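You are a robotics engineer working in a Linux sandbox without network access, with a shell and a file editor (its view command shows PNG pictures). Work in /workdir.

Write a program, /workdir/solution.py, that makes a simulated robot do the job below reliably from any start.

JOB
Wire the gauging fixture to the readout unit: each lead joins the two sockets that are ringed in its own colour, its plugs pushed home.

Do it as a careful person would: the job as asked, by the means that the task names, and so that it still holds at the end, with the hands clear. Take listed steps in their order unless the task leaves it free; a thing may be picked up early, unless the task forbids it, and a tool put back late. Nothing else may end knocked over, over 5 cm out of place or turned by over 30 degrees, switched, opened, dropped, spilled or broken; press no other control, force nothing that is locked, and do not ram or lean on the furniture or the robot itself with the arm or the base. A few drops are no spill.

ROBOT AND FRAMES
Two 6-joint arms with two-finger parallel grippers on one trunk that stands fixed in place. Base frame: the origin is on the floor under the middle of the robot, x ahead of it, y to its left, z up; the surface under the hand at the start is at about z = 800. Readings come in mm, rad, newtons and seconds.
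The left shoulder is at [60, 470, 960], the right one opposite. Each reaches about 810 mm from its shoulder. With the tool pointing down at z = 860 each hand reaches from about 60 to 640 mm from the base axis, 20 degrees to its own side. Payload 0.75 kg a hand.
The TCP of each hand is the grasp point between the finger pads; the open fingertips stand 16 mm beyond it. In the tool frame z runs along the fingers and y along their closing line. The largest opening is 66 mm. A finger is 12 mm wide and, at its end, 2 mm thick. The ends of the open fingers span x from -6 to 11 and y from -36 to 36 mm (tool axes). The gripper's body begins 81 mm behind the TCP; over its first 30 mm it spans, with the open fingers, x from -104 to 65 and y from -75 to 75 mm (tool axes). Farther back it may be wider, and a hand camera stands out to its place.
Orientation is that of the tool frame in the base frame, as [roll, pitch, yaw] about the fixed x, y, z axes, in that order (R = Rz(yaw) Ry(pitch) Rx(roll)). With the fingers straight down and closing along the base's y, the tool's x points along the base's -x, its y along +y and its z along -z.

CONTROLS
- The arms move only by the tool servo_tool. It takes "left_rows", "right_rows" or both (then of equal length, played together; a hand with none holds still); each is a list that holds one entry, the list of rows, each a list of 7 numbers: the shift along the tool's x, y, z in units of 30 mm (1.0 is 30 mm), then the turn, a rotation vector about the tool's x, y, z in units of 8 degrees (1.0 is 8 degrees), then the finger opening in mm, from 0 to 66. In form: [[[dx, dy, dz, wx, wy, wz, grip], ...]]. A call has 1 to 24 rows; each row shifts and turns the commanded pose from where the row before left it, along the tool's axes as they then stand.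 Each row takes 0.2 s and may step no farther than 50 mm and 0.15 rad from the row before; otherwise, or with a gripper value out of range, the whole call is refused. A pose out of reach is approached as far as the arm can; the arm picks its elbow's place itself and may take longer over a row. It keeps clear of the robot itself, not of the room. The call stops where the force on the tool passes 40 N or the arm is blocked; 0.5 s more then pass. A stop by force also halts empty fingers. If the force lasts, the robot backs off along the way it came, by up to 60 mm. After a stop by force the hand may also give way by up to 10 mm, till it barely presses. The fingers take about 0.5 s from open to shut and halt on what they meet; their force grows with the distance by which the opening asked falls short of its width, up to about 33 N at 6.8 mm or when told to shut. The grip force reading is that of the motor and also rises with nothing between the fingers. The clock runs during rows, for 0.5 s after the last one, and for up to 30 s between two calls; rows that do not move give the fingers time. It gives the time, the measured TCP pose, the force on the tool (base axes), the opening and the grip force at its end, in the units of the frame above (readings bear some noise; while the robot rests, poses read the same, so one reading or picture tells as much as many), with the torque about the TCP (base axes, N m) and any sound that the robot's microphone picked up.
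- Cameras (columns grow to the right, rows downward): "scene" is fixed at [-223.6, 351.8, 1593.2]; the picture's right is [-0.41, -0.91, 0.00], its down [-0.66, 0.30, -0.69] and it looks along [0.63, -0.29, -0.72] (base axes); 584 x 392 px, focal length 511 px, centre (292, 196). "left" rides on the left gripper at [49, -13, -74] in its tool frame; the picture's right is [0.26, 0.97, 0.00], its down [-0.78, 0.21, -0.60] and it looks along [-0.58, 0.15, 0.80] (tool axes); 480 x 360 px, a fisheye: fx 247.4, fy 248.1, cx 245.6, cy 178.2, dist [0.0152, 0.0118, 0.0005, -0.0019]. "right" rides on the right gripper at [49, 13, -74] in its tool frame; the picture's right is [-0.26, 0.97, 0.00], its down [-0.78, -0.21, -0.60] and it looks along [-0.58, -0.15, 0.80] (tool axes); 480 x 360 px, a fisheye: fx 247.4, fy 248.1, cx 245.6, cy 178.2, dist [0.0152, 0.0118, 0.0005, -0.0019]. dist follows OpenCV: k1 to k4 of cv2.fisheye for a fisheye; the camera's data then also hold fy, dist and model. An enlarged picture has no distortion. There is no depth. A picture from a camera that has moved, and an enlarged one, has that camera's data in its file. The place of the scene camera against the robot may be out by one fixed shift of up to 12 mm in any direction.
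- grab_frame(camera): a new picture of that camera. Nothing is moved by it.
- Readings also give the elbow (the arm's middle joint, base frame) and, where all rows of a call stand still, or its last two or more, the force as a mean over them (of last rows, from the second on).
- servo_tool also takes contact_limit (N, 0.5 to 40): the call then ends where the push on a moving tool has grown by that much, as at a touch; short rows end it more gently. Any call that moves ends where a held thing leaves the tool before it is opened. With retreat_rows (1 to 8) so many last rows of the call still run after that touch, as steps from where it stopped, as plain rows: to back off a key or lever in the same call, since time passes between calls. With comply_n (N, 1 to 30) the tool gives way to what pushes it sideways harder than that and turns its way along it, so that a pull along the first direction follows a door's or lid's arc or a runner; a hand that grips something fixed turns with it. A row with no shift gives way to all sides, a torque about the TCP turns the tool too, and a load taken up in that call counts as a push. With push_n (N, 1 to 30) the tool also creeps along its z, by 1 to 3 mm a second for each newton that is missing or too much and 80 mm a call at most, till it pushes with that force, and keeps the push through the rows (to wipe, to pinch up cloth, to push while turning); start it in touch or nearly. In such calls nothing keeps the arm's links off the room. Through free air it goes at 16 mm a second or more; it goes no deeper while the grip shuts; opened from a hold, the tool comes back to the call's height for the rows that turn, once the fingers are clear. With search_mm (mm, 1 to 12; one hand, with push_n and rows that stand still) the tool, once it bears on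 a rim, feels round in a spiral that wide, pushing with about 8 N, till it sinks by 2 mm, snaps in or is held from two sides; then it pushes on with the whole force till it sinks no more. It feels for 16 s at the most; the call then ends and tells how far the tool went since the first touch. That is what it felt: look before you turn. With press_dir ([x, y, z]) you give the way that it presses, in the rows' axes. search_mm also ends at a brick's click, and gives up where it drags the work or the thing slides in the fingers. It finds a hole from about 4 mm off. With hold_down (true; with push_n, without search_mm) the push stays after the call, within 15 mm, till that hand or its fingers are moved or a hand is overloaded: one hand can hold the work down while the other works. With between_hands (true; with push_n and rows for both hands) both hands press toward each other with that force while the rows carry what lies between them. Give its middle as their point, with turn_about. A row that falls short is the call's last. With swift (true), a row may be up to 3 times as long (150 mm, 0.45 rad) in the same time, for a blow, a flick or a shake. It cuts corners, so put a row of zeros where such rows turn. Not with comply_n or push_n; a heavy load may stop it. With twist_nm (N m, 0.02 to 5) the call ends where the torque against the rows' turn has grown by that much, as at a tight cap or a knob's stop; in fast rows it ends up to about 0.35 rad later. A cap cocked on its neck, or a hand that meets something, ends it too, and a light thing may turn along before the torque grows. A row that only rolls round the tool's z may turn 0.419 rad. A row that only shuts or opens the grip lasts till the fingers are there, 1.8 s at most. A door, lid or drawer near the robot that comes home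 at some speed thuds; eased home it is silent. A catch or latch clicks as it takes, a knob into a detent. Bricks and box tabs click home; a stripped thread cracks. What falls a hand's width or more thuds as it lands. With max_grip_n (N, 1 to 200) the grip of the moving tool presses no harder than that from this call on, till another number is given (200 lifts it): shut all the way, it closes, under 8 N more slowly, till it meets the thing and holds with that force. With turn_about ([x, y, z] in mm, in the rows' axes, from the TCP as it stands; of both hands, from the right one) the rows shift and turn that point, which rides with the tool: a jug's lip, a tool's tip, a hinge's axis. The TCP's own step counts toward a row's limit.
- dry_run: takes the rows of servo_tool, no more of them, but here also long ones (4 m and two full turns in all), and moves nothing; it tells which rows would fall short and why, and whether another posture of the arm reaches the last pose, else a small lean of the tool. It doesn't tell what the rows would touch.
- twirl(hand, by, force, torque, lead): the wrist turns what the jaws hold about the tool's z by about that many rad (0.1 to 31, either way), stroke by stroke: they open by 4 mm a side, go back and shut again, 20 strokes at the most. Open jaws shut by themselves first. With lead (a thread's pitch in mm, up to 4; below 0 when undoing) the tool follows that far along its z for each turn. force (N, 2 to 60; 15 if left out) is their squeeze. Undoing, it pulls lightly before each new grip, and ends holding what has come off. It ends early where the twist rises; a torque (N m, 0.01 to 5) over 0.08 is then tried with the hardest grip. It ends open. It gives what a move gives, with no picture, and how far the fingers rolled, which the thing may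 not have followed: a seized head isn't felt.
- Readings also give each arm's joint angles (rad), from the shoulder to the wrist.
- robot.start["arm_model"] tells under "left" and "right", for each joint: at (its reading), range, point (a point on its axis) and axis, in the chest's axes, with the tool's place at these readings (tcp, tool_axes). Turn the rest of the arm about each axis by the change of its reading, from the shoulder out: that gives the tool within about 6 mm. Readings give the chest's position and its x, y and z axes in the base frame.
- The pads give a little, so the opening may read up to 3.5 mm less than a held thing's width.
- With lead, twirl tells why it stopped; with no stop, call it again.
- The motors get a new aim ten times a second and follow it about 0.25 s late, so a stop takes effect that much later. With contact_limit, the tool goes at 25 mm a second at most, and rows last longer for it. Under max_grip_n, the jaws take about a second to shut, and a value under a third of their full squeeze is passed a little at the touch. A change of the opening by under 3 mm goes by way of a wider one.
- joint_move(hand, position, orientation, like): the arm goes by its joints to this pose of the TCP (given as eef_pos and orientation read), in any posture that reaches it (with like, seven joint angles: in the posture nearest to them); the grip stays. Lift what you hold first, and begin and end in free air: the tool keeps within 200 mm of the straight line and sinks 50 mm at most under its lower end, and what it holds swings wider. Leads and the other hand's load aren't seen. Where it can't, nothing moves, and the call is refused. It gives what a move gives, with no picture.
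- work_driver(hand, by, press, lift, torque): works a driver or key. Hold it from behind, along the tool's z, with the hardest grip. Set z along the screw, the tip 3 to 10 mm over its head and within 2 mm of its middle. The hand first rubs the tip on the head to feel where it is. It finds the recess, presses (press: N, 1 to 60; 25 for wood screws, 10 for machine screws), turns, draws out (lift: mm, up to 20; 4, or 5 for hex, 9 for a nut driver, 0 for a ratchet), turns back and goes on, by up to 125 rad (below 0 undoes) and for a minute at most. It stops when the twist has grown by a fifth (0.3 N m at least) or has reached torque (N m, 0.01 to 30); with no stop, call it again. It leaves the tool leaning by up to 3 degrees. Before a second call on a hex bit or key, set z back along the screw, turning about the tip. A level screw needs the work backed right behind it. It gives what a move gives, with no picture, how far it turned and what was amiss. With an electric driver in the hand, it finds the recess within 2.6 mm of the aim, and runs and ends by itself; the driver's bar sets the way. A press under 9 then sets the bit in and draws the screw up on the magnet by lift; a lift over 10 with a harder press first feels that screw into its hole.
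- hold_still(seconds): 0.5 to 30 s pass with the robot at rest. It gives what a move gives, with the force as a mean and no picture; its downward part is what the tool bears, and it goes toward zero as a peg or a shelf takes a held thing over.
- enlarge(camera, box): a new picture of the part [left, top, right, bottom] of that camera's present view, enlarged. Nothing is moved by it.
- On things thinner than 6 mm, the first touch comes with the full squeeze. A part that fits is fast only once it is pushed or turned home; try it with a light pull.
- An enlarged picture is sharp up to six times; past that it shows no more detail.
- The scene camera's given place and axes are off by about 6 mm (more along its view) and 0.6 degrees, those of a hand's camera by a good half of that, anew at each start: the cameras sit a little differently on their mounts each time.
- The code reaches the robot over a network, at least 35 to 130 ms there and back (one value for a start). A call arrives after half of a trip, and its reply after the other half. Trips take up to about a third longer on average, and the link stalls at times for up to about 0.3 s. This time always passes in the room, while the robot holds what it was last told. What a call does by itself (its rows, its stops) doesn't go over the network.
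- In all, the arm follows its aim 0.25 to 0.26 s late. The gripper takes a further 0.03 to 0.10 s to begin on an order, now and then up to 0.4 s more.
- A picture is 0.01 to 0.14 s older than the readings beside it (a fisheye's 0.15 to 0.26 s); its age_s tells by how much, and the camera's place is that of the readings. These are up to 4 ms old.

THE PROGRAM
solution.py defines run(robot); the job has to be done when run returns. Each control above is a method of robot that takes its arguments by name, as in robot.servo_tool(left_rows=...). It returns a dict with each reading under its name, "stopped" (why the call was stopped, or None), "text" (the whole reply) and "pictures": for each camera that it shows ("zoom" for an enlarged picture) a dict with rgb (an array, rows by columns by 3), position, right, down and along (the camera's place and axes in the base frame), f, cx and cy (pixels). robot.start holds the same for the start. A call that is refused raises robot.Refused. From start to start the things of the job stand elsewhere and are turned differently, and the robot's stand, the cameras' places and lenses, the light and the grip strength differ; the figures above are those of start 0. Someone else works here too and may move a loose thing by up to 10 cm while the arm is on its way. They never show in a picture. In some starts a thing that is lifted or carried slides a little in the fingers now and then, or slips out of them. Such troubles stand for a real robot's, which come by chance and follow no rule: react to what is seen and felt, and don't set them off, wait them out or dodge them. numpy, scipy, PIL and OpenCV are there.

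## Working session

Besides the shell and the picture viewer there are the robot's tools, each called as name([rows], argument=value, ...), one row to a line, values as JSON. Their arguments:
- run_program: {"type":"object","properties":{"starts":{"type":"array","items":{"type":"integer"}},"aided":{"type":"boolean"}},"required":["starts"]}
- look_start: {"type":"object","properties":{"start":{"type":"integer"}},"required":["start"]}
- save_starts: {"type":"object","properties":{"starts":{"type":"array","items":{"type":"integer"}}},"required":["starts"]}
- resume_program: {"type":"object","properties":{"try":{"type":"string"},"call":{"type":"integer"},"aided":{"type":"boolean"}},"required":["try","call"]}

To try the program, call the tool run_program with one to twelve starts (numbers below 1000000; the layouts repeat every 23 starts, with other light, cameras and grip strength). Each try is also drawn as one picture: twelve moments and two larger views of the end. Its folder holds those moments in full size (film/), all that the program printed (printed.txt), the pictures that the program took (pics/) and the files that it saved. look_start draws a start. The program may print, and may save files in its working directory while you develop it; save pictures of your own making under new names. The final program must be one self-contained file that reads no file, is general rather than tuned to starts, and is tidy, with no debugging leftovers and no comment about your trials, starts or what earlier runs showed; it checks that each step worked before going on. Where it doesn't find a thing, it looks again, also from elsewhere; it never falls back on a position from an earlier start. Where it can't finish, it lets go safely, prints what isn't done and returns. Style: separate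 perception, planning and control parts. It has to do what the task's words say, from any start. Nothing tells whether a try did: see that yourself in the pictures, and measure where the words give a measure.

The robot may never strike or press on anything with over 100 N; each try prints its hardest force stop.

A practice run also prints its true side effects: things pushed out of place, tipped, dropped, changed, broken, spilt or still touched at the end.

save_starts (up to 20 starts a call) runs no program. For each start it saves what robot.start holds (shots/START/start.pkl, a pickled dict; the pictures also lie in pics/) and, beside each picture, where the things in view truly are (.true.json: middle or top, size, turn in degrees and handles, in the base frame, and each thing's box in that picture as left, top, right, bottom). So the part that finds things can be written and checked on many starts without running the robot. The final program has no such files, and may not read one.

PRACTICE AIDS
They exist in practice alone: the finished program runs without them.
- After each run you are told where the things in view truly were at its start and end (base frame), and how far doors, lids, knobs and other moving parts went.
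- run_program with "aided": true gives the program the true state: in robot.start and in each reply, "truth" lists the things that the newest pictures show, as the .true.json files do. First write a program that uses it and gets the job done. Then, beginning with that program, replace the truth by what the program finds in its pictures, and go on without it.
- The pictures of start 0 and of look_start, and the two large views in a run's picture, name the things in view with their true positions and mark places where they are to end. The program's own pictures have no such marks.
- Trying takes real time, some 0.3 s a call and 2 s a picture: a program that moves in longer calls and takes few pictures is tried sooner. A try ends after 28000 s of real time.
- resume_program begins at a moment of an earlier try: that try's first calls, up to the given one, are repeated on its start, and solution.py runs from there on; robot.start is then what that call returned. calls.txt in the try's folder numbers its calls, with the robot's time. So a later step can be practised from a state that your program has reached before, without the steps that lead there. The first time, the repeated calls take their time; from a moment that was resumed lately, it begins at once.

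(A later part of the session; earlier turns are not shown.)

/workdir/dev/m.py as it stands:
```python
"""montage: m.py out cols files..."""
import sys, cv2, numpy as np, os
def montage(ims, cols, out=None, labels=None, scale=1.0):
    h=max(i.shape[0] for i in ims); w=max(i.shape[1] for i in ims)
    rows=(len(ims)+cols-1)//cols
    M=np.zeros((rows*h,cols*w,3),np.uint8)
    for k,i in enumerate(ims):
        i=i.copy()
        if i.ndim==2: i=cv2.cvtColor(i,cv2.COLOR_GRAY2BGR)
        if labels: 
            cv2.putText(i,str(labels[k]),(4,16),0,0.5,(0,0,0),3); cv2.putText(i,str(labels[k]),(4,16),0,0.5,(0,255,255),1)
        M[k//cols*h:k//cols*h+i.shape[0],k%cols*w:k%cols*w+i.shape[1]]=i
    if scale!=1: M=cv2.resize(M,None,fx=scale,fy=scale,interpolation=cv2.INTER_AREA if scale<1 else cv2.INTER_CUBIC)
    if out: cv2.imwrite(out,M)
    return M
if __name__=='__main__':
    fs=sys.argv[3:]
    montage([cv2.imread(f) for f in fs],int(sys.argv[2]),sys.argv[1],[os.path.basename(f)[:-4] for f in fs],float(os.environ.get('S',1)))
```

run_program(starts=[1026,1027,1028,1029,1030,1031,1032,1033,1034,1044,1039,1038])

```text
start 1026: the program ran to its end; ended at 477 s after 236 calls; force stops 0; side effects: none; picture: runs/046_start1026/film.png
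truly, at the start (base frame, mm): green lead middle [304.0, -51.0, 802.0]; green plug middle [295.0, 198.0, 806.0], turned 1.0 degrees; green plug middle [305.0, -299.0, 806.0], turned -179.0 degrees; red lead middle [345.0, -30.0, 803.0]; red plug middle [342.0, 214.0, 806.0], turned 0.0 degrees; red plug middle [342.0, -274.0, 806.0], turned 180.0 degrees; blue lead middle [375.0, -30.0, 803.0]; blue plug middle [371.0, 219.0, 806.0], turned 0.0 degrees; blue plug middle [371.0, -279.0, 806.0], turned 180.0 degrees; yellow lead middle [415.0, -28.0, 803.0]; yellow plug middle [409.0, 216.0, 806.0], turned 1.0 degrees; yellow plug middle [413.0, -272.0, 806.0], turned -180.0 degrees; drill bush middle [384.0, -390.0, 815.0], turned -90.0 degrees; drill bush middle [420.0, -390.0, 815.0], turned -90.0 degrees; drill bush middle [456.0, -390.0, 815.0], turned -90.0 degrees; drill bush middle [384.0, -426.0, 815.0], turned -90.0 degrees
truly, at the end (base frame, mm): green lead middle [413.0, -64.0, 862.0]; green plug middle [478.0, 85.0, 881.0], turned -49.0 degrees; green plug middle [428.0, -225.0, 830.0], turned -91.0 degrees; red lead middle [411.0, -12.0, 863.0]; red plug middle [478.0, 165.0, 881.0], turned -35.0 degrees; red plug middle [428.0, -185.0, 830.0], turned -91.0 degrees; blue lead middle [411.0, -62.0, 848.0]; blue plug middle [478.0, 45.0, 881.0], turned -44.0 degrees; blue plug middle [428.0, -145.0, 830.0], turned -89.0 degrees; yellow lead middle [447.0, -7.0, 876.0]; yellow plug middle [478.0, 125.0, 881.0], turned -22.0 degrees; yellow plug middle [428.0, -105.0, 830.0], turned 91.0 degrees; drill bush middle [384.0, -426.0, 815.0], turned -90.0 degrees; thumb nut middle [323.0, -430.0, 807.0], turned -90.0 degrees; drill bush middle [420.0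, -426.0, 815.0], turned -90.0 degrees; drill bush middle [384.0, -390.0, 815.0], turned -90.0 degrees
truly, parts that move: dial needle turns from 0 (shut) to 576 (open) degrees: -0.1 at the start, -0.1 to -0.1 on the way, -0.1 at the end; dial plunger slides from 0 (shut) to 8 (open) mm: -0 at the start, -0 to -0 on the way, -0 at the end; dial arm turns from 0 (shut) to 100 (open) degrees: -0 at the start, -0 to -0 on the way, -0 at the end; right bench drawer slides from 0 (shut) to 340 (open) mm: 0 at the start, 0 to 0 on the way, 0 at the end
All four leads are connected.

start 1027: the program ran to its end; ended at 480 s after 237 calls; force stops 0; side effects: none; picture: runs/046_start1027/film.png
truly, at the start (base frame, mm): green lead middle [320.0, 129.0, 802.0]; green plug middle [322.0, 378.0, 806.0], turned -1.0 degrees; green plug middle [311.0, -120.0, 806.0], turned 179.0 degrees; red lead middle [338.0, 56.0, 803.0]; red plug middle [336.0, 299.0, 806.0], turned 0.0 degrees; red plug middle [333.0, -188.0, 806.0], turned 180.0 degrees; blue lead middle [375.0, 70.0, 803.0]; blue plug middle [371.0, 319.0, 806.0], turned 0.0 degrees; blue plug middle [371.0, -179.0, 806.0], turned 180.0 degrees; yellow lead middle [416.0, 64.0, 803.0]; yellow plug middle [407.0, 308.0, 806.0], turned 1.0 degrees; yellow plug middle [417.0, -180.0, 806.0], turned -179.0 degrees; dial arm middle [638.0, 266.0, 925.0], turned to -0.0 degrees (shut 0.0, open 100.0); dial plunger middle [625.0, 270.0, 874.0], slid to -0.0 (shut 0.0, open 8.0); drill bush middle [384.0, -290.0, 815.0], turned -90.0 degrees; drill bush middle [420.0, -290.0, 815.0], turned -90.0 degrees
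truly, at the end (base frame, mm): green lead middle [411.0, 34.0, 857.0]; green plug middle [478.0, 184.0, 881.0], turned -36.0 degrees; green plug middle [428.0, -125.0, 830.0], turned -89.0 degrees; red lead middle [404.0, 83.0, 867.0]; red plug middle [478.0, 264.0, 881.0], turned -55.0 degrees; red plug middle [428.0, -85.0, 830.0], turned -88.0 degrees; blue lead middle [434.0, 28.0, 857.0]; blue plug middle [478.0, 145.0, 881.0], turned -30.0 degrees; blue plug middle [427.0, -45.0, 831.0], turned -69.0 degrees; yellow lead middle [446.0, 87.0, 870.0]; yellow plug middle [478.0, 225.0, 881.0], turned 13.0 degrees; yellow plug middle [428.0, -5.0, 830.0], turned 94.0 degrees; shaft blank middle [324.0, -530.0, 819.0], turned 90.0 degrees; bush plate middle [388.0, -530.0, 806.0], turned -89.0 degrees; drill bush middle [384.0, -326.0, 815.0], turned -90.0 degrees; thumb nut middle [323.0, -330.0, 807.0], turned -90.0 degrees
truly, parts that move: dial arm turns from 0 (shut) to 100 (open) degrees: -0 at the start, -0 to -0 on the way, -0 at the end; dial plunger slides from 0 (shut) to 8 (open) mm: -0 at the start, -0 to -0 on the way, -0 at the end; dial needle turns from 0 (shut) to 576 (open) degrees: -0.1 at the start, -0.1 to -0.1 on the way, -0.1 at the end; right bench drawer slides from 0 (shut) to 340 (open) mm: 0 at the start, 0 to 0 on the way, 0 at the end
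All four leads are connected.

start 1028: the program ran to its end; ended at 497 s after 248 calls; force stops 0; side effects: none; picture: runs/046_start1028/film.png
truly, at the start (base frame, mm): green lead middle [358.0, -36.0, 802.0]; green plug middle [352.0, 213.0, 806.0], turned 1.0 degrees; green plug middle [358.0, -285.0, 806.0], turned -179.0 degrees; red lead middle [395.0, -30.0, 803.0]; red plug middle [392.0, 214.0, 806.0], turned 0.0 degrees; red plug middle [392.0, -274.0, 806.0], turned 180.0 degrees; blue lead middle [425.0, -30.0, 803.0]; blue plug middle [421.0, 219.0, 806.0], turned 0.0 degrees; blue plug middle [421.0, -279.0, 806.0], turned 180.0 degrees; yellow lead middle [453.0, -30.0, 803.0]; yellow plug middle [450.0, 214.0, 806.0], turned 0.0 degrees; yellow plug middle [450.0, -274.0, 806.0], turned 180.0 degrees; drill bush middle [434.0, -390.0, 815.0], turned -90.0 degrees; dial arm middle [688.0, 166.0, 925.0], turned to -0.0 degrees (shut 0.0, open 100.0); dial plunger middle [675.0, 170.0, 874.0], slid to -0.0 (shut 0.0, open 8.0); drill bush middle [470.0, -390.0, 815.0], turned -90.0 degrees
truly, at the end (base frame, mm): green lead middle [444.0, -68.0, 858.0]; green plug middle [528.0, 85.0, 881.0], turned -51.0 degrees; green plug middle [478.0, -225.0, 830.0], turned -91.0 degrees; red lead middle [466.0, -9.0, 874.0]; red plug middle [528.0, 165.0, 881.0], turned -52.0 degrees; red plug middle [478.0, -185.0, 830.0], turned -92.0 degrees; blue lead middle [479.0, -54.0, 879.0]; blue plug middle [528.0, 45.0, 881.0], turned -67.0 degrees; blue plug middle [478.0, -145.0, 830.0], turned -92.0 degrees; yellow lead middle [466.0, -4.0, 857.0]; yellow plug middle [528.0, 125.0, 881.0], turned -101.0 degrees; yellow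 plug middle [478.0, -105.0, 830.0], turned -89.0 degrees; thumb nut middle [373.0, -430.0, 807.0], turned -90.0 degrees; drill bush middle [434.0, -426.0, 815.0], turned -90.0 degrees; shaft blank middle [374.0, -630.0, 819.0], turned 90.0 degrees; drill bush middle [434.0, -390.0, 815.0], turned -90.0 degrees
truly, parts that move: dial arm turns from 0 (shut) to 100 (open) degrees: -0 at the start, -0 to -0 on the way, -0 at the end; dial plunger slides from 0 (shut) to 8 (open) mm: -0 at the start, -0 to -0 on the way, -0 at the end; dial needle turns from 0 (shut) to 576 (open) degrees: -0.1 at the start, -0.1 to -0.1 on the way, -0.1 at the end
All four leads are connected.

start 1029: the program ran to its end; ended at 497 s after 244 calls; force stops 0; side effects: none; picture: runs/046_start1029/film.png
truly, at the start (base frame, mm): green lead middle [252.0, 35.0, 802.0]; green plug middle [252.0, 284.0, 806.0], turned -1.0 degrees; green plug middle [245.0, -213.0, 806.0], turned 179.0 degrees; red lead middle [290.0, 19.0, 803.0]; red plug middle [290.0, 263.0, 806.0], turned -1.0 degrees; red plug middle [283.0, -224.0, 806.0], turned 179.0 degrees; blue lead middle [325.0, 20.0, 803.0]; blue plug middle [321.0, 269.0, 806.0], turned 0.0 degrees; blue plug middle [321.0, -229.0, 806.0], turned 180.0 degrees; yellow lead middle [350.0, -42.0, 803.0]; yellow plug middle [341.0, 202.0, 806.0], turned 1.0 degrees; yellow plug middle [351.0, -286.0, 806.0], turned -179.0 degrees; drill bush middle [334.0, -340.0, 815.0], turned -90.0 degrees; drill bush middle [370.0, -340.0, 815.0], turned -90.0 degrees; dial arm middle [588.0, 216.0, 925.0], turned to -0.0 degrees (shut 0.0, open 100.0); drill bush middle [406.0, -340.0, 815.0], turned -90.0 degrees
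truly, at the end (base frame, mm): green lead middle [346.0, -18.0, 857.0]; green plug middle [428.0, 135.0, 881.0], turned -53.0 degrees; green plug middle [378.0, -175.0, 830.0], turned -92.0 degrees; red lead middle [371.0, 39.0, 873.0]; red plug middle [428.0, 215.0, 881.0], turned -53.0 degrees; red plug middle [378.0, -134.0, 831.0], turned -73.0 degrees; blue lead middle [397.0, -9.0, 869.0]; blue plug middle [428.0, 95.0, 881.0], turned 32.0 degrees; blue plug middle [378.0, -95.0, 830.0], turned -89.0 degrees; yellow lead middle [375.0, 44.0, 865.0]; yellow plug middle [428.0, 175.0, 881.0], turned 155.0 degrees; yellow plug middle [378.0, -55.0, 830.0], turned -91.0 degrees; shaft blank middle [274.0, -580.0, 819.0], turned 90.0 degrees; bush plate middle [338.0, -580.0, 806.0], turned -88.0 degrees; drill bush middle [334.0, -376.0, 815.0], turned -90.0 degrees; drill bush middle [370.0, -376.0, 815.0], turned -90.0 degrees
truly, parts that move: dial arm turns from 0 (shut) to 100 (open) degrees: -0 at the start, -0 to -0 on the way, -0 at the end; dial needle turns from 0 (shut) to 576 (open) degrees: -0.1 at the start, -0.1 to -0.1 on the way, -0.1 at the end; dial plunger slides from 0 (shut) to 8 (open) mm: -0 at the start, -0 to -0 on the way, -0 at the end
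All four leads are connected.

start 1030: the program ran to its end; ended at 485 s after 238 calls; force stops 0; side effects: none; picture: runs/046_start1030/film.png
truly, at the start (base frame, mm): green lead middle [316.0, -80.0, 802.0]; green plug middle [313.0, 169.0, 806.0], turned 0.0 degrees; green plug middle [313.0, -329.0, 806.0], turned 180.0 degrees; red lead middle [345.0, -80.0, 803.0]; red plug middle [342.0, 164.0, 806.0], turned 0.0 degrees; red plug middle [342.0, -324.0, 806.0], turned 180.0 degrees; blue lead middle [375.0, -80.0, 803.0]; blue plug middle [371.0, 169.0, 806.0], turned 0.0 degrees; blue plug middle [371.0, -329.0, 806.0], turned 180.0 degrees; yellow lead middle [418.0, -101.0, 803.0]; yellow plug middle [414.0, 143.0, 806.0], turned 0.0 degrees; yellow plug middle [414.0, -345.0, 806.0], turned 180.0 degrees; drill bush middle [384.0, -440.0, 815.0], turned -90.0 degrees; drill bush middle [420.0, -440.0, 815.0], turned -90.0 degrees; drill bush middle [456.0, -440.0, 815.0], turned -90.0 degrees; drill bush middle [384.0, -476.0, 815.0], turned -90.0 degrees
truly, at the end (base frame, mm): green lead middle [409.0, -120.0, 860.0]; green plug middle [478.0, 35.0, 881.0], turned -18.0 degrees; green plug middle [428.0, -275.0, 830.0], turned 89.0 degrees; red lead middle [411.0, -56.0, 836.0]; red plug middle [478.0, 115.0, 881.0], turned -52.0 degrees; red plug middle [428.0, -235.0, 830.0], turned -91.0 degrees; blue lead middle [397.0, -113.0, 867.0]; blue plug middle [478.0, -5.0, 881.0], turned -79.0 degrees; blue plug middle [428.0, -195.0, 830.0], turned -89.0 degrees; yellow lead middle [428.0, -39.0, 847.0]; yellow plug middle [478.0, 75.0, 881.0], turned 66.0 degrees; yellow plug middle [428.0, -155.0, 830.0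], turned 89.0 degrees; drill bush middle [384.0, -476.0, 815.0], turned -90.0 degrees; thumb nut middle [323.0, -480.0, 807.0], turned -90.0 degrees; drill bush middle [384.0, -440.0, 815.0], turned -90.0 degrees; drill bush middle [420.0, -476.0, 815.0], turned -90.0 degrees
truly, parts that move: dial needle turns from 0 (shut) to 576 (open) degrees: -0.1 at the start, -0.1 to -0.1 on the way, -0.1 at the end; dial plunger slides from 0 (shut) to 8 (open) mm: -0 at the start, -0 to -0 on the way, -0 at the end; dial arm turns from 0 (shut) to 100 (open) degrees: -0 at the start, -0 to -0 on the way, -0 at the end
All four leads are connected.

start 1031: the program ran to its end; ended at 473 s after 234 calls; force stops 0; side effects: none; picture: runs/046_start1031/film.png
truly, at the start (base frame, mm): green lead middle [308.0, 33.0, 802.0]; green plug middle [297.0, 282.0, 806.0], turned 2.0 degrees; green plug middle [311.0, -215.0, 806.0], turned -178.0 degrees; red lead middle [345.0, 20.0, 803.0]; red plug middle [342.0, 264.0, 806.0], turned 0.0 degrees; red plug middle [342.0, -224.0, 806.0], turned 180.0 degrees; blue lead middle [375.0, 20.0, 803.0]; blue plug middle [371.0, 269.0, 806.0], turned 0.0 degrees; blue plug middle [371.0, -229.0, 806.0], turned 180.0 degrees; yellow lead middle [428.0, 66.0, 803.0]; yellow plug middle [443.0, 309.0, 806.0], turned -8.0 degrees; yellow plug middle [408.0, -177.0, 806.0], turned 176.0 degrees; drill bush middle [384.0, -340.0, 815.0], turned -90.0 degrees; drill bush middle [420.0, -340.0, 815.0], turned -90.0 degrees; drill bush middle [384.0, -376.0, 815.0], turned -90.0 degrees; thumb nut middle [323.0, -380.0, 807.0], turned -90.0 degrees
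truly, at the end (base frame, mm): green lead middle [425.0, -17.0, 867.0]; green plug middle [478.0, 135.0, 881.0], turned 12.0 degrees; green plug middle [428.0, -175.0, 830.0], turned -90.0 degrees; red lead middle [411.0, 40.0, 864.0]; red plug middle [478.0, 215.0, 881.0], turned -50.0 degrees; red plug middle [428.0, -135.0, 830.0], turned -87.0 degrees; blue lead middle [440.0, 13.0, 848.0]; blue plug middle [478.0, 95.0, 881.0], turned 23.0 degrees; blue plug middle [428.0, -95.0, 830.0], turned -88.0 degrees; yellow lead middle [423.0, 54.0, 851.0]; yellow plug middle [478.0, 175.0, 881.0], turned -54.0 degrees; yellow plug middle [428.0, -55.0, 830.0], turned 93.0 degrees; shaft blank middle [324.0, -580.0, 819.0], turned 90.0 degrees; bush plate middle [388.0, -580.0, 806.0], turned -89.0 degrees; drill bush middle [384.0, -376.0, 815.0], turned -90.0 degrees; thumb nut middle [323.0, -380.0, 807.0], turned -90.0 degrees
truly, parts that move: dial needle turns from 0 (shut) to 576 (open) degrees: -0.1 at the start, -0.1 to -0.1 on the way, -0.1 at the end; dial plunger slides from 0 (shut) to 8 (open) mm: -0 at the start, -0 to -0 on the way, -0 at the end; dial arm turns from 0 (shut) to 100 (open) degrees: -0 at the start, -0 to -0 on the way, -0 at the end
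All four leads are connected.

start 1032: the program ran to its end; ended at 557 s after 261 calls; force stops 0; side effects: none; picture: runs/046_start1032/film.png
truly, at the start (base frame, mm): green lead middle [282.0, 33.0, 802.0]; green plug middle [259.0, 278.0, 806.0], turned 4.0 degrees; green plug middle [292.0, -206.0, 806.0], turned 166.0 degrees; red lead middle [285.0, 119.0, 803.0]; red plug middle [284.0, 363.0, 806.0], turned -1.0 degrees; red plug middle [265.0, -123.0, 806.0], turned 174.0 degrees; blue lead middle [325.0, 120.0, 803.0]; blue plug middle [321.0, 369.0, 806.0], turned 0.0 degrees; blue plug middle [321.0, -129.0, 806.0], turned 179.0 degrees; yellow lead middle [371.0, 134.0, 803.0]; yellow plug middle [367.0, 378.0, 806.0], turned 0.0 degrees; yellow plug middle [367.0, -110.0, 806.0], turned 180.0 degrees; dial arm middle [588.0, 316.0, 925.0], turned to -0.0 degrees (shut 0.0, open 100.0); drill bush middle [334.0, -240.0, 815.0], turned -90.0 degrees; drill bush middle [370.0, -240.0, 815.0], turned -90.0 degrees; drill bush middle [406.0, -240.0, 815.0], turned -90.0 degrees
truly, at the end (base frame, mm): green lead middle [370.0, 82.0, 852.0]; green plug middle [428.0, 235.0, 881.0], turned 24.0 degrees; green plug middle [378.0, -75.0, 830.0], turned 90.0 degrees; red lead middle [369.0, 142.0, 839.0]; red plug middle [428.0, 315.0, 881.0], turned -29.0 degrees; red plug middle [378.0, -35.0, 830.0], turned -88.0 degrees; blue lead middle [381.0, 115.0, 843.0]; blue plug middle [428.0, 195.0, 881.0], turned -5.0 degrees; blue plug middle [378.0, 5.0, 830.0], turned -91.0 degrees; yellow lead middle [396.0, 151.0, 855.0]; yellow plug middle [428.0, 275.0, 881.0], turned 75.0 degrees; yellow plug middle [378.0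, 45.0, 830.0], turned 93.0 degrees; shaft blank middle [274.0, -480.0, 819.0], turned 90.0 degrees; bush plate middle [338.0, -480.0, 806.0], turned -89.0 degrees; dial needle middle [564.0, 320.0, 931.0], turned to -0.1 degrees (shut 0.0, open 576.0); vee block middle [332.0, -685.0, 815.0], turned -12.0 degrees
truly, parts that move: dial arm turns from 0 (shut) to 100 (open) degrees: -0 at the start, -0 to -0 on the way, -0 at the end; dial needle turns from 0 (shut) to 576 (open) degrees: -0.1 at the start, -0.1 to -0.1 on the way, -0.1 at the end; dial plunger slides from 0 (shut) to 8 (open) mm: -0 at the start, -0 to -0 on the way, -0 at the end; right bench drawer slides from 0 (shut) to 340 (open) mm: 0 at the start, 0 to 0 on the way, 0 at the end
All four leads are connected.

start 1033: the program ran to its end; ended at 480 s after 244 calls; force stops 0; side effects: none; picture: runs/046_start1033/film.png
truly, at the start (base frame, mm): green lead middle [354.0, 21.0, 802.0]; green plug middle [344.0, 270.0, 806.0], turned 2.0 degrees; green plug middle [357.0, -227.0, 806.0], turned -179.0 degrees; red lead middle [391.0, -15.0, 803.0]; red plug middle [383.0, 229.0, 806.0], turned 1.0 degrees; red plug middle [391.0, -258.0, 806.0], turned -179.0 degrees; blue lead middle [425.0, 20.0, 803.0]; blue plug middle [421.0, 269.0, 806.0], turned 0.0 degrees; blue plug middle [421.0, -229.0, 806.0], turned 180.0 degrees; yellow lead middle [474.0, 42.0, 803.0]; yellow plug middle [484.0, 286.0, 806.0], turned -3.0 degrees; yellow plug middle [457.0, -201.0, 806.0], turned 177.0 degrees; drill bush middle [434.0, -340.0, 815.0], turned -90.0 degrees; drill bush middle [470.0, -340.0, 815.0], turned -90.0 degrees; thumb nut middle [373.0, -380.0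, 807.0], turned -90.0 degrees; drill bush middle [434.0, -376.0, 815.0], turned -90.0 degrees
truly, at the end (base frame, mm): green lead middle [451.0, -21.0, 861.0]; green plug middle [528.0, 135.0, 881.0], turned -59.0 degrees; green plug middle [478.0, -175.0, 830.0], turned -95.0 degrees; red lead middle [476.0, 30.0, 875.0]; red plug middle [528.0, 214.0, 881.0], turned -50.0 degrees; red plug middle [478.0, -135.0, 830.0], turned -91.0 degrees; blue lead middle [472.0, -3.0, 845.0]; blue plug middle [528.0, 95.0, 881.0], turned -49.0 degrees; blue plug middle [478.0, -95.0, 830.0], turned -90.0 degrees; yellow lead middle [481.0, 54.0, 867.0]; yellow plug middle [528.0, 175.0, 881.0], turned -19.0 degrees; yellow plug middle [478.0, -55.0, 830.0], turned 4.0 degrees; shaft blank middle [374.0, -580.0, 819.0], turned 90.0 degrees; thumb nut middle [373.0, -380.0, 807.0], turned -90.0 degrees; bush plate middle [438.0, -580.0, 806.0], turned -89.0 degrees; drill bush middle [434.0, -376.0, 815.0], turned -90.0 degrees
truly, parts that move: dial needle turns from 0 (shut) to 576 (open) degrees: -0.1 at the start, -0.1 to -0.1 on the way, -0.1 at the end; dial arm turns from 0 (shut) to 100 (open) degrees: -0 at the start, -0 to -0 on the way, -0 at the end; dial plunger slides from 0 (shut) to 8 (open) mm: -0 at the start, -0 to -0 on the way, -0 at the end; right bench drawer slides from 0 (shut) to 340 (open) mm: 0 at the start, 0 to 0 on the way, 0 at the end
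All four leads are connected.

start 1034: the program ran to its end; ended at 506 s after 253 calls; force stops 0; side effects: none; picture: runs/046_start1034/film.png
truly, at the start (base frame, mm): green lead middle [263.0, 54.0, 802.0]; green plug middle [259.0, 303.0, 806.0], turned 1.0 degrees; green plug middle [257.0, -194.0, 806.0], turned 180.0 degrees; red lead middle [283.0, 128.0, 803.0]; red plug middle [263.0, 371.0, 806.0], turned 5.0 degrees; red plug middle [277.0, -113.0, 806.0], turned 169.0 degrees; blue lead middle [310.0, 60.0, 803.0]; blue plug middle [312.0, 309.0, 806.0], turned -1.0 degrees; blue plug middle [300.0, -189.0, 806.0], turned 177.0 degrees; yellow lead middle [364.0, 101.0, 803.0]; yellow plug middle [364.0, 345.0, 806.0], turned -1.0 degrees; yellow plug middle [357.0, -143.0, 806.0], turned 179.0 degrees; dial arm middle [588.0, 266.0, 925.0], turned to -0.0 degrees (shut 0.0, open 100.0); dial plunger middle [575.0, 270.0, 874.0], slid to -0.0 (shut 0.0, open 8.0); drill bush middle [334.0, -290.0, 815.0], turned -90.0 degrees; drill bush middle [370.0, -290.0, 815.0], turned -90.0 degrees
truly, at the end (base frame, mm): green lead middle [351.0, 34.0, 848.0]; green plug middle [428.0, 185.0, 881.0], turned 14.0 degrees; green plug middle [378.0, -125.0, 830.0], turned -95.0 degrees; red lead middle [363.0, 93.0, 841.0]; red plug middle [428.0, 264.0, 881.0], turned -55.0 degrees; red plug middle [378.0, -85.0, 830.0], turned -92.0 degrees; blue lead middle [352.0, 34.0, 878.0]; blue plug middle [428.0, 145.0, 881.0], turned 180.0 degrees; blue plug middle [378.0, -45.0, 830.0], turned -90.0 degrees; yellow lead middle [378.0, 114.0, 865.0]; yellow plug middle [428.0, 225.0, 881.0], turned 61.0 degrees; yellow plug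 middle [378.0, -5.0, 830.0], turned 99.0 degrees; shaft blank middle [274.0, -530.0, 819.0], turned 90.0 degrees; bush plate middle [338.0, -530.0, 806.0], turned -88.0 degrees; drill bush middle [334.0, -326.0, 815.0], turned -90.0 degrees; drill bush middle [370.0, -326.0, 815.0], turned -90.0 degrees
truly, parts that move: dial arm turns from 0 (shut) to 100 (open) degrees: -0 at the start, -0 to -0 on the way, -0 at the end; dial plunger slides from 0 (shut) to 8 (open) mm: -0 at the start, -0 to -0 on the way, -0 at the end; dial needle turns from 0 (shut) to 576 (open) degrees: -0.1 at the start, -0.1 to -0.1 on the way, -0.1 at the end
All four leads are connected.

start 1044: the program ran to its end; ended at 512 s after 248 calls; force stops 0; side effects: none; picture: runs/046_start1044/film.png
truly, at the start (base frame, mm): green lead middle [266.0, 20.0, 802.0]; green plug middle [263.0, 269.0, 806.0], turned 0.0 degrees; green plug middle [263.0, -229.0, 806.0], turned 180.0 degrees; red lead middle [295.0, 20.0, 803.0]; red plug middle [292.0, 264.0, 806.0], turned 0.0 degrees; red plug middle [292.0, -224.0, 806.0], turned 180.0 degrees; blue lead middle [331.0, 84.0, 803.0]; blue plug middle [337.0, 333.0, 806.0], turned -2.0 degrees; blue plug middle [318.0, -164.0, 806.0], turned 178.0 degrees; yellow lead middle [362.0, -17.0, 803.0]; yellow plug middle [368.0, 227.0, 806.0], turned -6.0 degrees; yellow plug middle [366.0, -260.0, 806.0], turned -178.0 degrees; drill bush middle [334.0, -340.0, 815.0], turned -90.0 degrees; drill bush middle [370.0, -340.0, 815.0], turned -90.0 degrees; drill bush middle [406.0, -340.0, 815.0], turned -90.0 degrees; drill bush middle [334.0, -376.0, 815.0], turned -90.0 degrees
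truly, at the end (base frame, mm): green lead middle [362.0, -22.0, 872.0]; green plug middle [428.0, 134.0, 882.0], turned -56.0 degrees; green plug middle [378.0, -175.0, 830.0], turned -91.0 degrees; red lead middle [359.0, 41.0, 862.0]; red plug middle [428.0, 215.0, 881.0], turned -69.0 degrees; red plug middle [378.0, -135.0, 830.0], turned -95.0 degrees; blue lead middle [354.0, 7.0, 860.0]; blue plug middle [428.0, 95.0, 881.0], turned 6.0 degrees; blue plug middle [378.0, -95.0, 830.0], turned -92.0 degrees; yellow lead middle [384.0, 41.0, 874.0]; yellow plug middle [428.0, 175.0, 881.0], turned -156.0 degrees; yellow plug middle [378.0, -55.0, 830.0], turned -86.0 degrees; shaft blank middle [274.0, -580.0, 819.0], turned 90.0 degrees; bush plate middle [338.0, -580.0, 806.0], turned -88.0 degrees; drill bush middle [334.0, -376.0, 815.0], turned -90.0 degrees; drill bush middle [370.0, -376.0, 815.0], turned -90.0 degrees
truly, parts that move: dial arm turns from 0 (shut) to 100 (open) degrees: -0 at the start, -0 to -0 on the way, -0 at the end; dial plunger slides from 0 (shut) to 8 (open) mm: -0 at the start, -0 to -0 on the way, -0 at the end; dial needle turns from 0 (shut) to 576 (open) degrees: -0.1 at the start, -0.1 to -0.1 on the way, -0.1 at the end
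All four leads are connected.

start 1039: the program ran to its end; ended at 656 s after 298 calls; force stops 0; side effects: none; picture: runs/046_start1039/film.png
truly, at the start (base frame, mm): green lead middle [363.0, 123.0, 802.0]; green plug middle [362.0, 372.0, 806.0], turned -1.0 degrees; green plug middle [356.0, -125.0, 806.0], turned 179.0 degrees; red lead middle [398.0, 226.0, 797.0]; red plug middle [474.0, 444.0, 807.0], turned -8.0 degrees; red plug middle [296.0, 93.0, 701.0], turned 137.0 degrees; blue lead middle [409.0, 97.0, 802.0]; blue plug middle [408.0, 342.0, 806.0], turned -6.0 degrees; blue plug middle [419.0, -147.0, 806.0], turned 177.0 degrees; yellow lead middle [403.0, 37.0, 805.0]; yellow plug middle [383.0, 269.0, 807.0], turned 15.0 degrees; yellow plug middle [364.0, -202.0, 806.0], turned 170.0 degrees; drill bush middle [434.0, -240.0, 815.0], turned -90.0 degrees; drill bush middle [470.0, -240.0, 815.0], turned -90.0 degrees; thumb nut middle [373.0, -280.0, 807.0], turned -90.0 degrees; drill bush middle [434.0, -276.0, 815.0], turned -90.0 degrees
truly, at the end (base frame, mm): green lead middle [455.0, 84.0, 855.0]; green plug middle [528.0, 235.0, 881.0], turned 20.0 degrees; green plug middle [478.0, -75.0, 830.0], turned -90.0 degrees; red lead middle [457.0, 148.0, 850.0]; red plug middle [528.0, 315.0, 881.0], turned 12.0 degrees; red plug middle [478.0, -35.0, 830.0], turned -90.0 degrees; blue lead middle [480.0, 117.0, 850.0]; blue plug middle [528.0, 195.0, 881.0], turned -5.0 degrees; blue plug middle [478.0, 5.0, 830.0], turned -100.0 degrees; yellow lead middle [487.0, 143.0, 844.0]; yellow plug middle [528.0, 275.0, 881.0], turned 169.0 degrees; yellow plug middle [478.0, 45.0, 830.0], turned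 -92.0 degrees; shaft blank middle [374.0, -480.0, 819.0], turned 90.0 degrees; bush plate middle [438.0, -480.0, 806.0], turned -88.0 degrees; vee block middle [432.0, -685.0, 815.0], turned -12.0 degrees; thumb nut middle [373.0, -280.0, 807.0], turned -90.0 degrees
truly, parts that move: dial needle turns from 0 (shut) to 576 (open) degrees: -0.1 at the start, -0.1 to -0.1 on the way, -0.1 at the end; dial arm turns from 0 (shut) to 100 (open) degrees: -0 at the start, -0 to -0 on the way, -0 at the end; dial plunger slides from 0 (shut) to 8 (open) mm: -0 at the start, -0 to -0 on the way, -0 at the end; right bench drawer slides from 0 (shut) to 340 (open) mm: 0 at the start, 0 to 0 on the way, 0 at the end
All four leads are connected.

start 1038: the program ran to its end; ended at 480 s after 249 calls; force stops 0; side effects: none; picture: runs/046_start1038/film.png
truly, at the start (base frame, mm): green lead middle [266.0, 20.0, 802.0]; green plug middle [263.0, 269.0, 806.0], turned 0.0 degrees; green plug middle [263.0, -229.0, 806.0], turned 180.0 degrees; red lead middle [295.0, 20.0, 803.0]; red plug middle [292.0, 264.0, 806.0], turned 0.0 degrees; red plug middle [292.0, -224.0, 806.0], turned 180.0 degrees; blue lead middle [325.0, 20.0, 803.0]; blue plug middle [321.0, 269.0, 806.0], turned 0.0 degrees; blue plug middle [321.0, -229.0, 806.0], turned 180.0 degrees; yellow lead middle [371.0, 60.0, 803.0]; yellow plug middle [378.0, 304.0, 806.0], turned -2.0 degrees; yellow plug middle [357.0, -183.0, 806.0], turned 177.0 degrees; drill bush middle [334.0, -340.0, 815.0], turned -90.0 degrees; drill bush middle [370.0, -340.0, 815.0], turned -90.0 degrees; drill bush middle [406.0, -340.0, 815.0], turned -90.0 degrees; drill bush middle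 [334.0, -376.0, 815.0], turned -90.0 degrees
truly, at the end (base frame, mm): green lead middle [354.0, -19.0, 859.0]; green plug middle [428.0, 135.0, 881.0], turned -58.0 degrees; green plug middle [378.0, -175.0, 830.0], turned -99.0 degrees; red lead middle [358.0, 41.0, 860.0]; red plug middle [428.0, 215.0, 881.0], turned -69.0 degrees; red plug middle [378.0, -134.0, 830.0], turned -95.0 degrees; blue lead middle [380.0, 6.0, 843.0]; blue plug middle [428.0, 95.0, 881.0], turned 48.0 degrees; blue plug middle [378.0, -95.0, 829.0], turned -101.0 degrees; yellow lead middle [382.0, 57.0, 867.0]; yellow plug middle [428.0, 174.0, 881.0], turned -24.0 degrees; yellow plug middle [378.0, -55.0, 830.0], turned 80.0 degrees; shaft blank middle [274.0, -580.0, 819.0], turned 90.0 degrees; drill bush middle [334.0, -376.0, 815.0], turned -90.0 degrees; bush plate middle [338.0, -580.0, 806.0], turned -89.0 degrees; drill bush middle [370.0, -376.0, 815.0], turned -90.0 degrees
truly, parts that move: dial arm turns from 0 (shut) to 100 (open) degrees: -0 at the start, -0 to -0 on the way, -0 at the end; dial needle turns from 0 (shut) to 576 (open) degrees: -0.1 at the start, -0.1 to -0.1 on the way, -0.1 at the end; dial plunger slides from 0 (shut) to 8 (open) mm: -0 at the start, -0 to -0 on the way, -0 at the end; right bench drawer slides from 0 (shut) to 340 (open) mm: 0 at the start, 0 to 0 on the way, 0 at the end
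All four leads are connected.
```

```bash
cd /workdir && cp solution.py dev/fallback.py && F=""; for s in 1027 1029 1039; do F="$F $(ls runs/046_start$s/pics/*zoom.png | tail -2 | tr '\n' ' ')"; done; echo $F; python dev/m.py view/a.png 3 $(echo $F | awk '{print $2,$4,$6,$1,$3,$5}')
```

```text
runs/046_start1027/pics/271_zoom.png runs/046_start1027/pics/274_zoom.png runs/046_start1029/pics/278_zoom.png runs/046_start1029/pics/282_zoom.png runs/046_start1039/pics/337_zoom.png runs/046_start1039/pics/341_zoom.png
```

View /workdir/view/a.png

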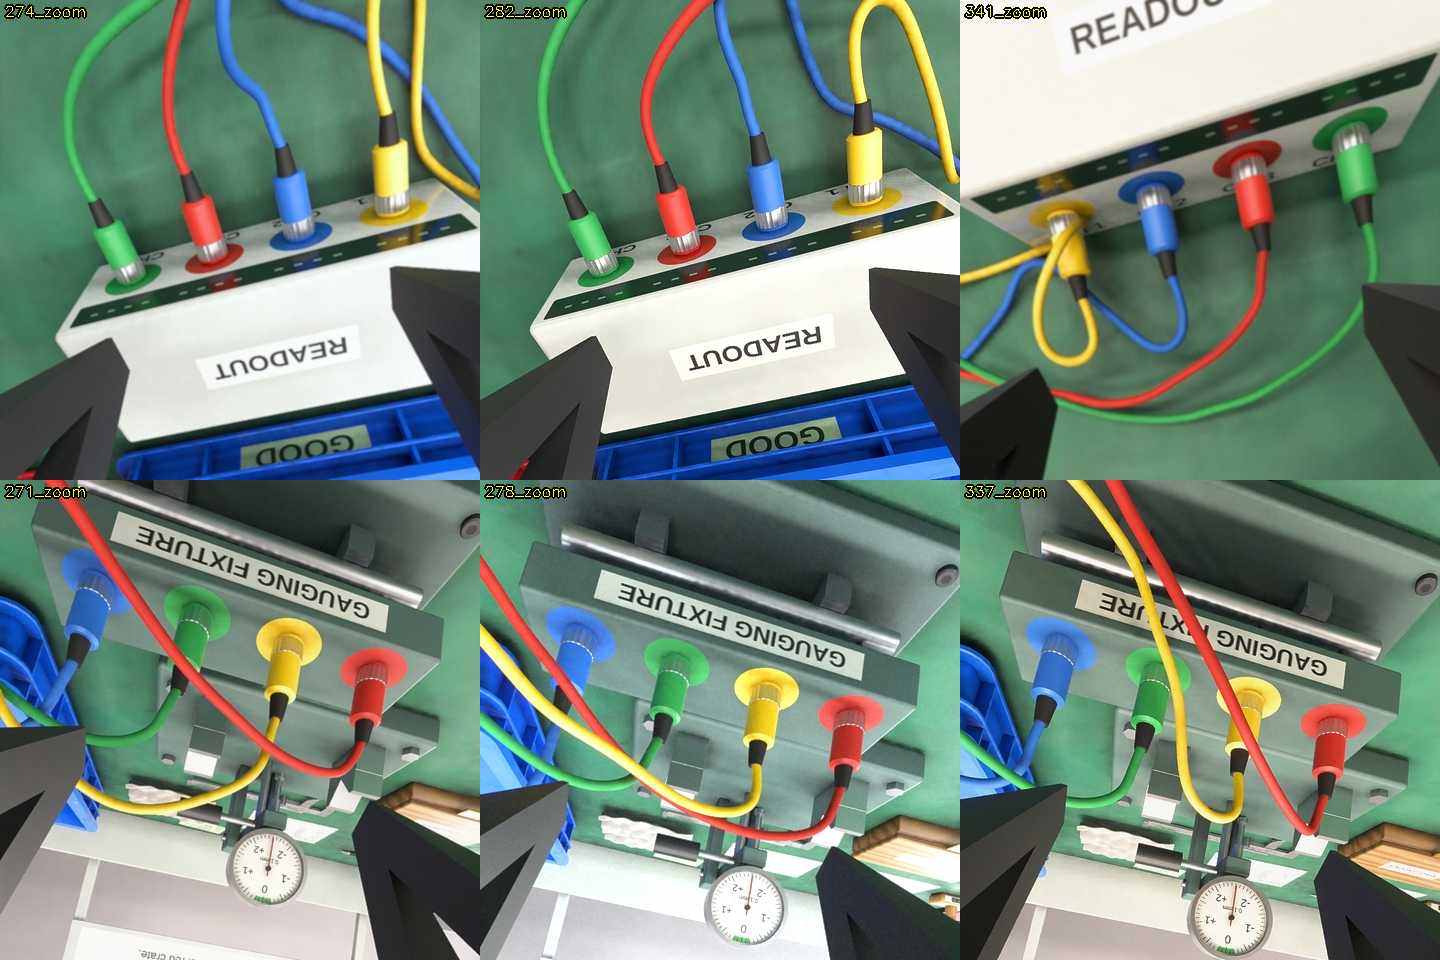

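```bash
cd /workdir && md5sum solution.py dev/v8/solution.py runs/046_start1038/solution.py
```

```text
7dee13a9642594069f08b920d90b82af  solution.py
7dee13a9642594069f08b920d90b82af  dev/v8/solution.py
7dee13a9642594069f08b920d90b82af  runs/046_start1038/solution.py
```

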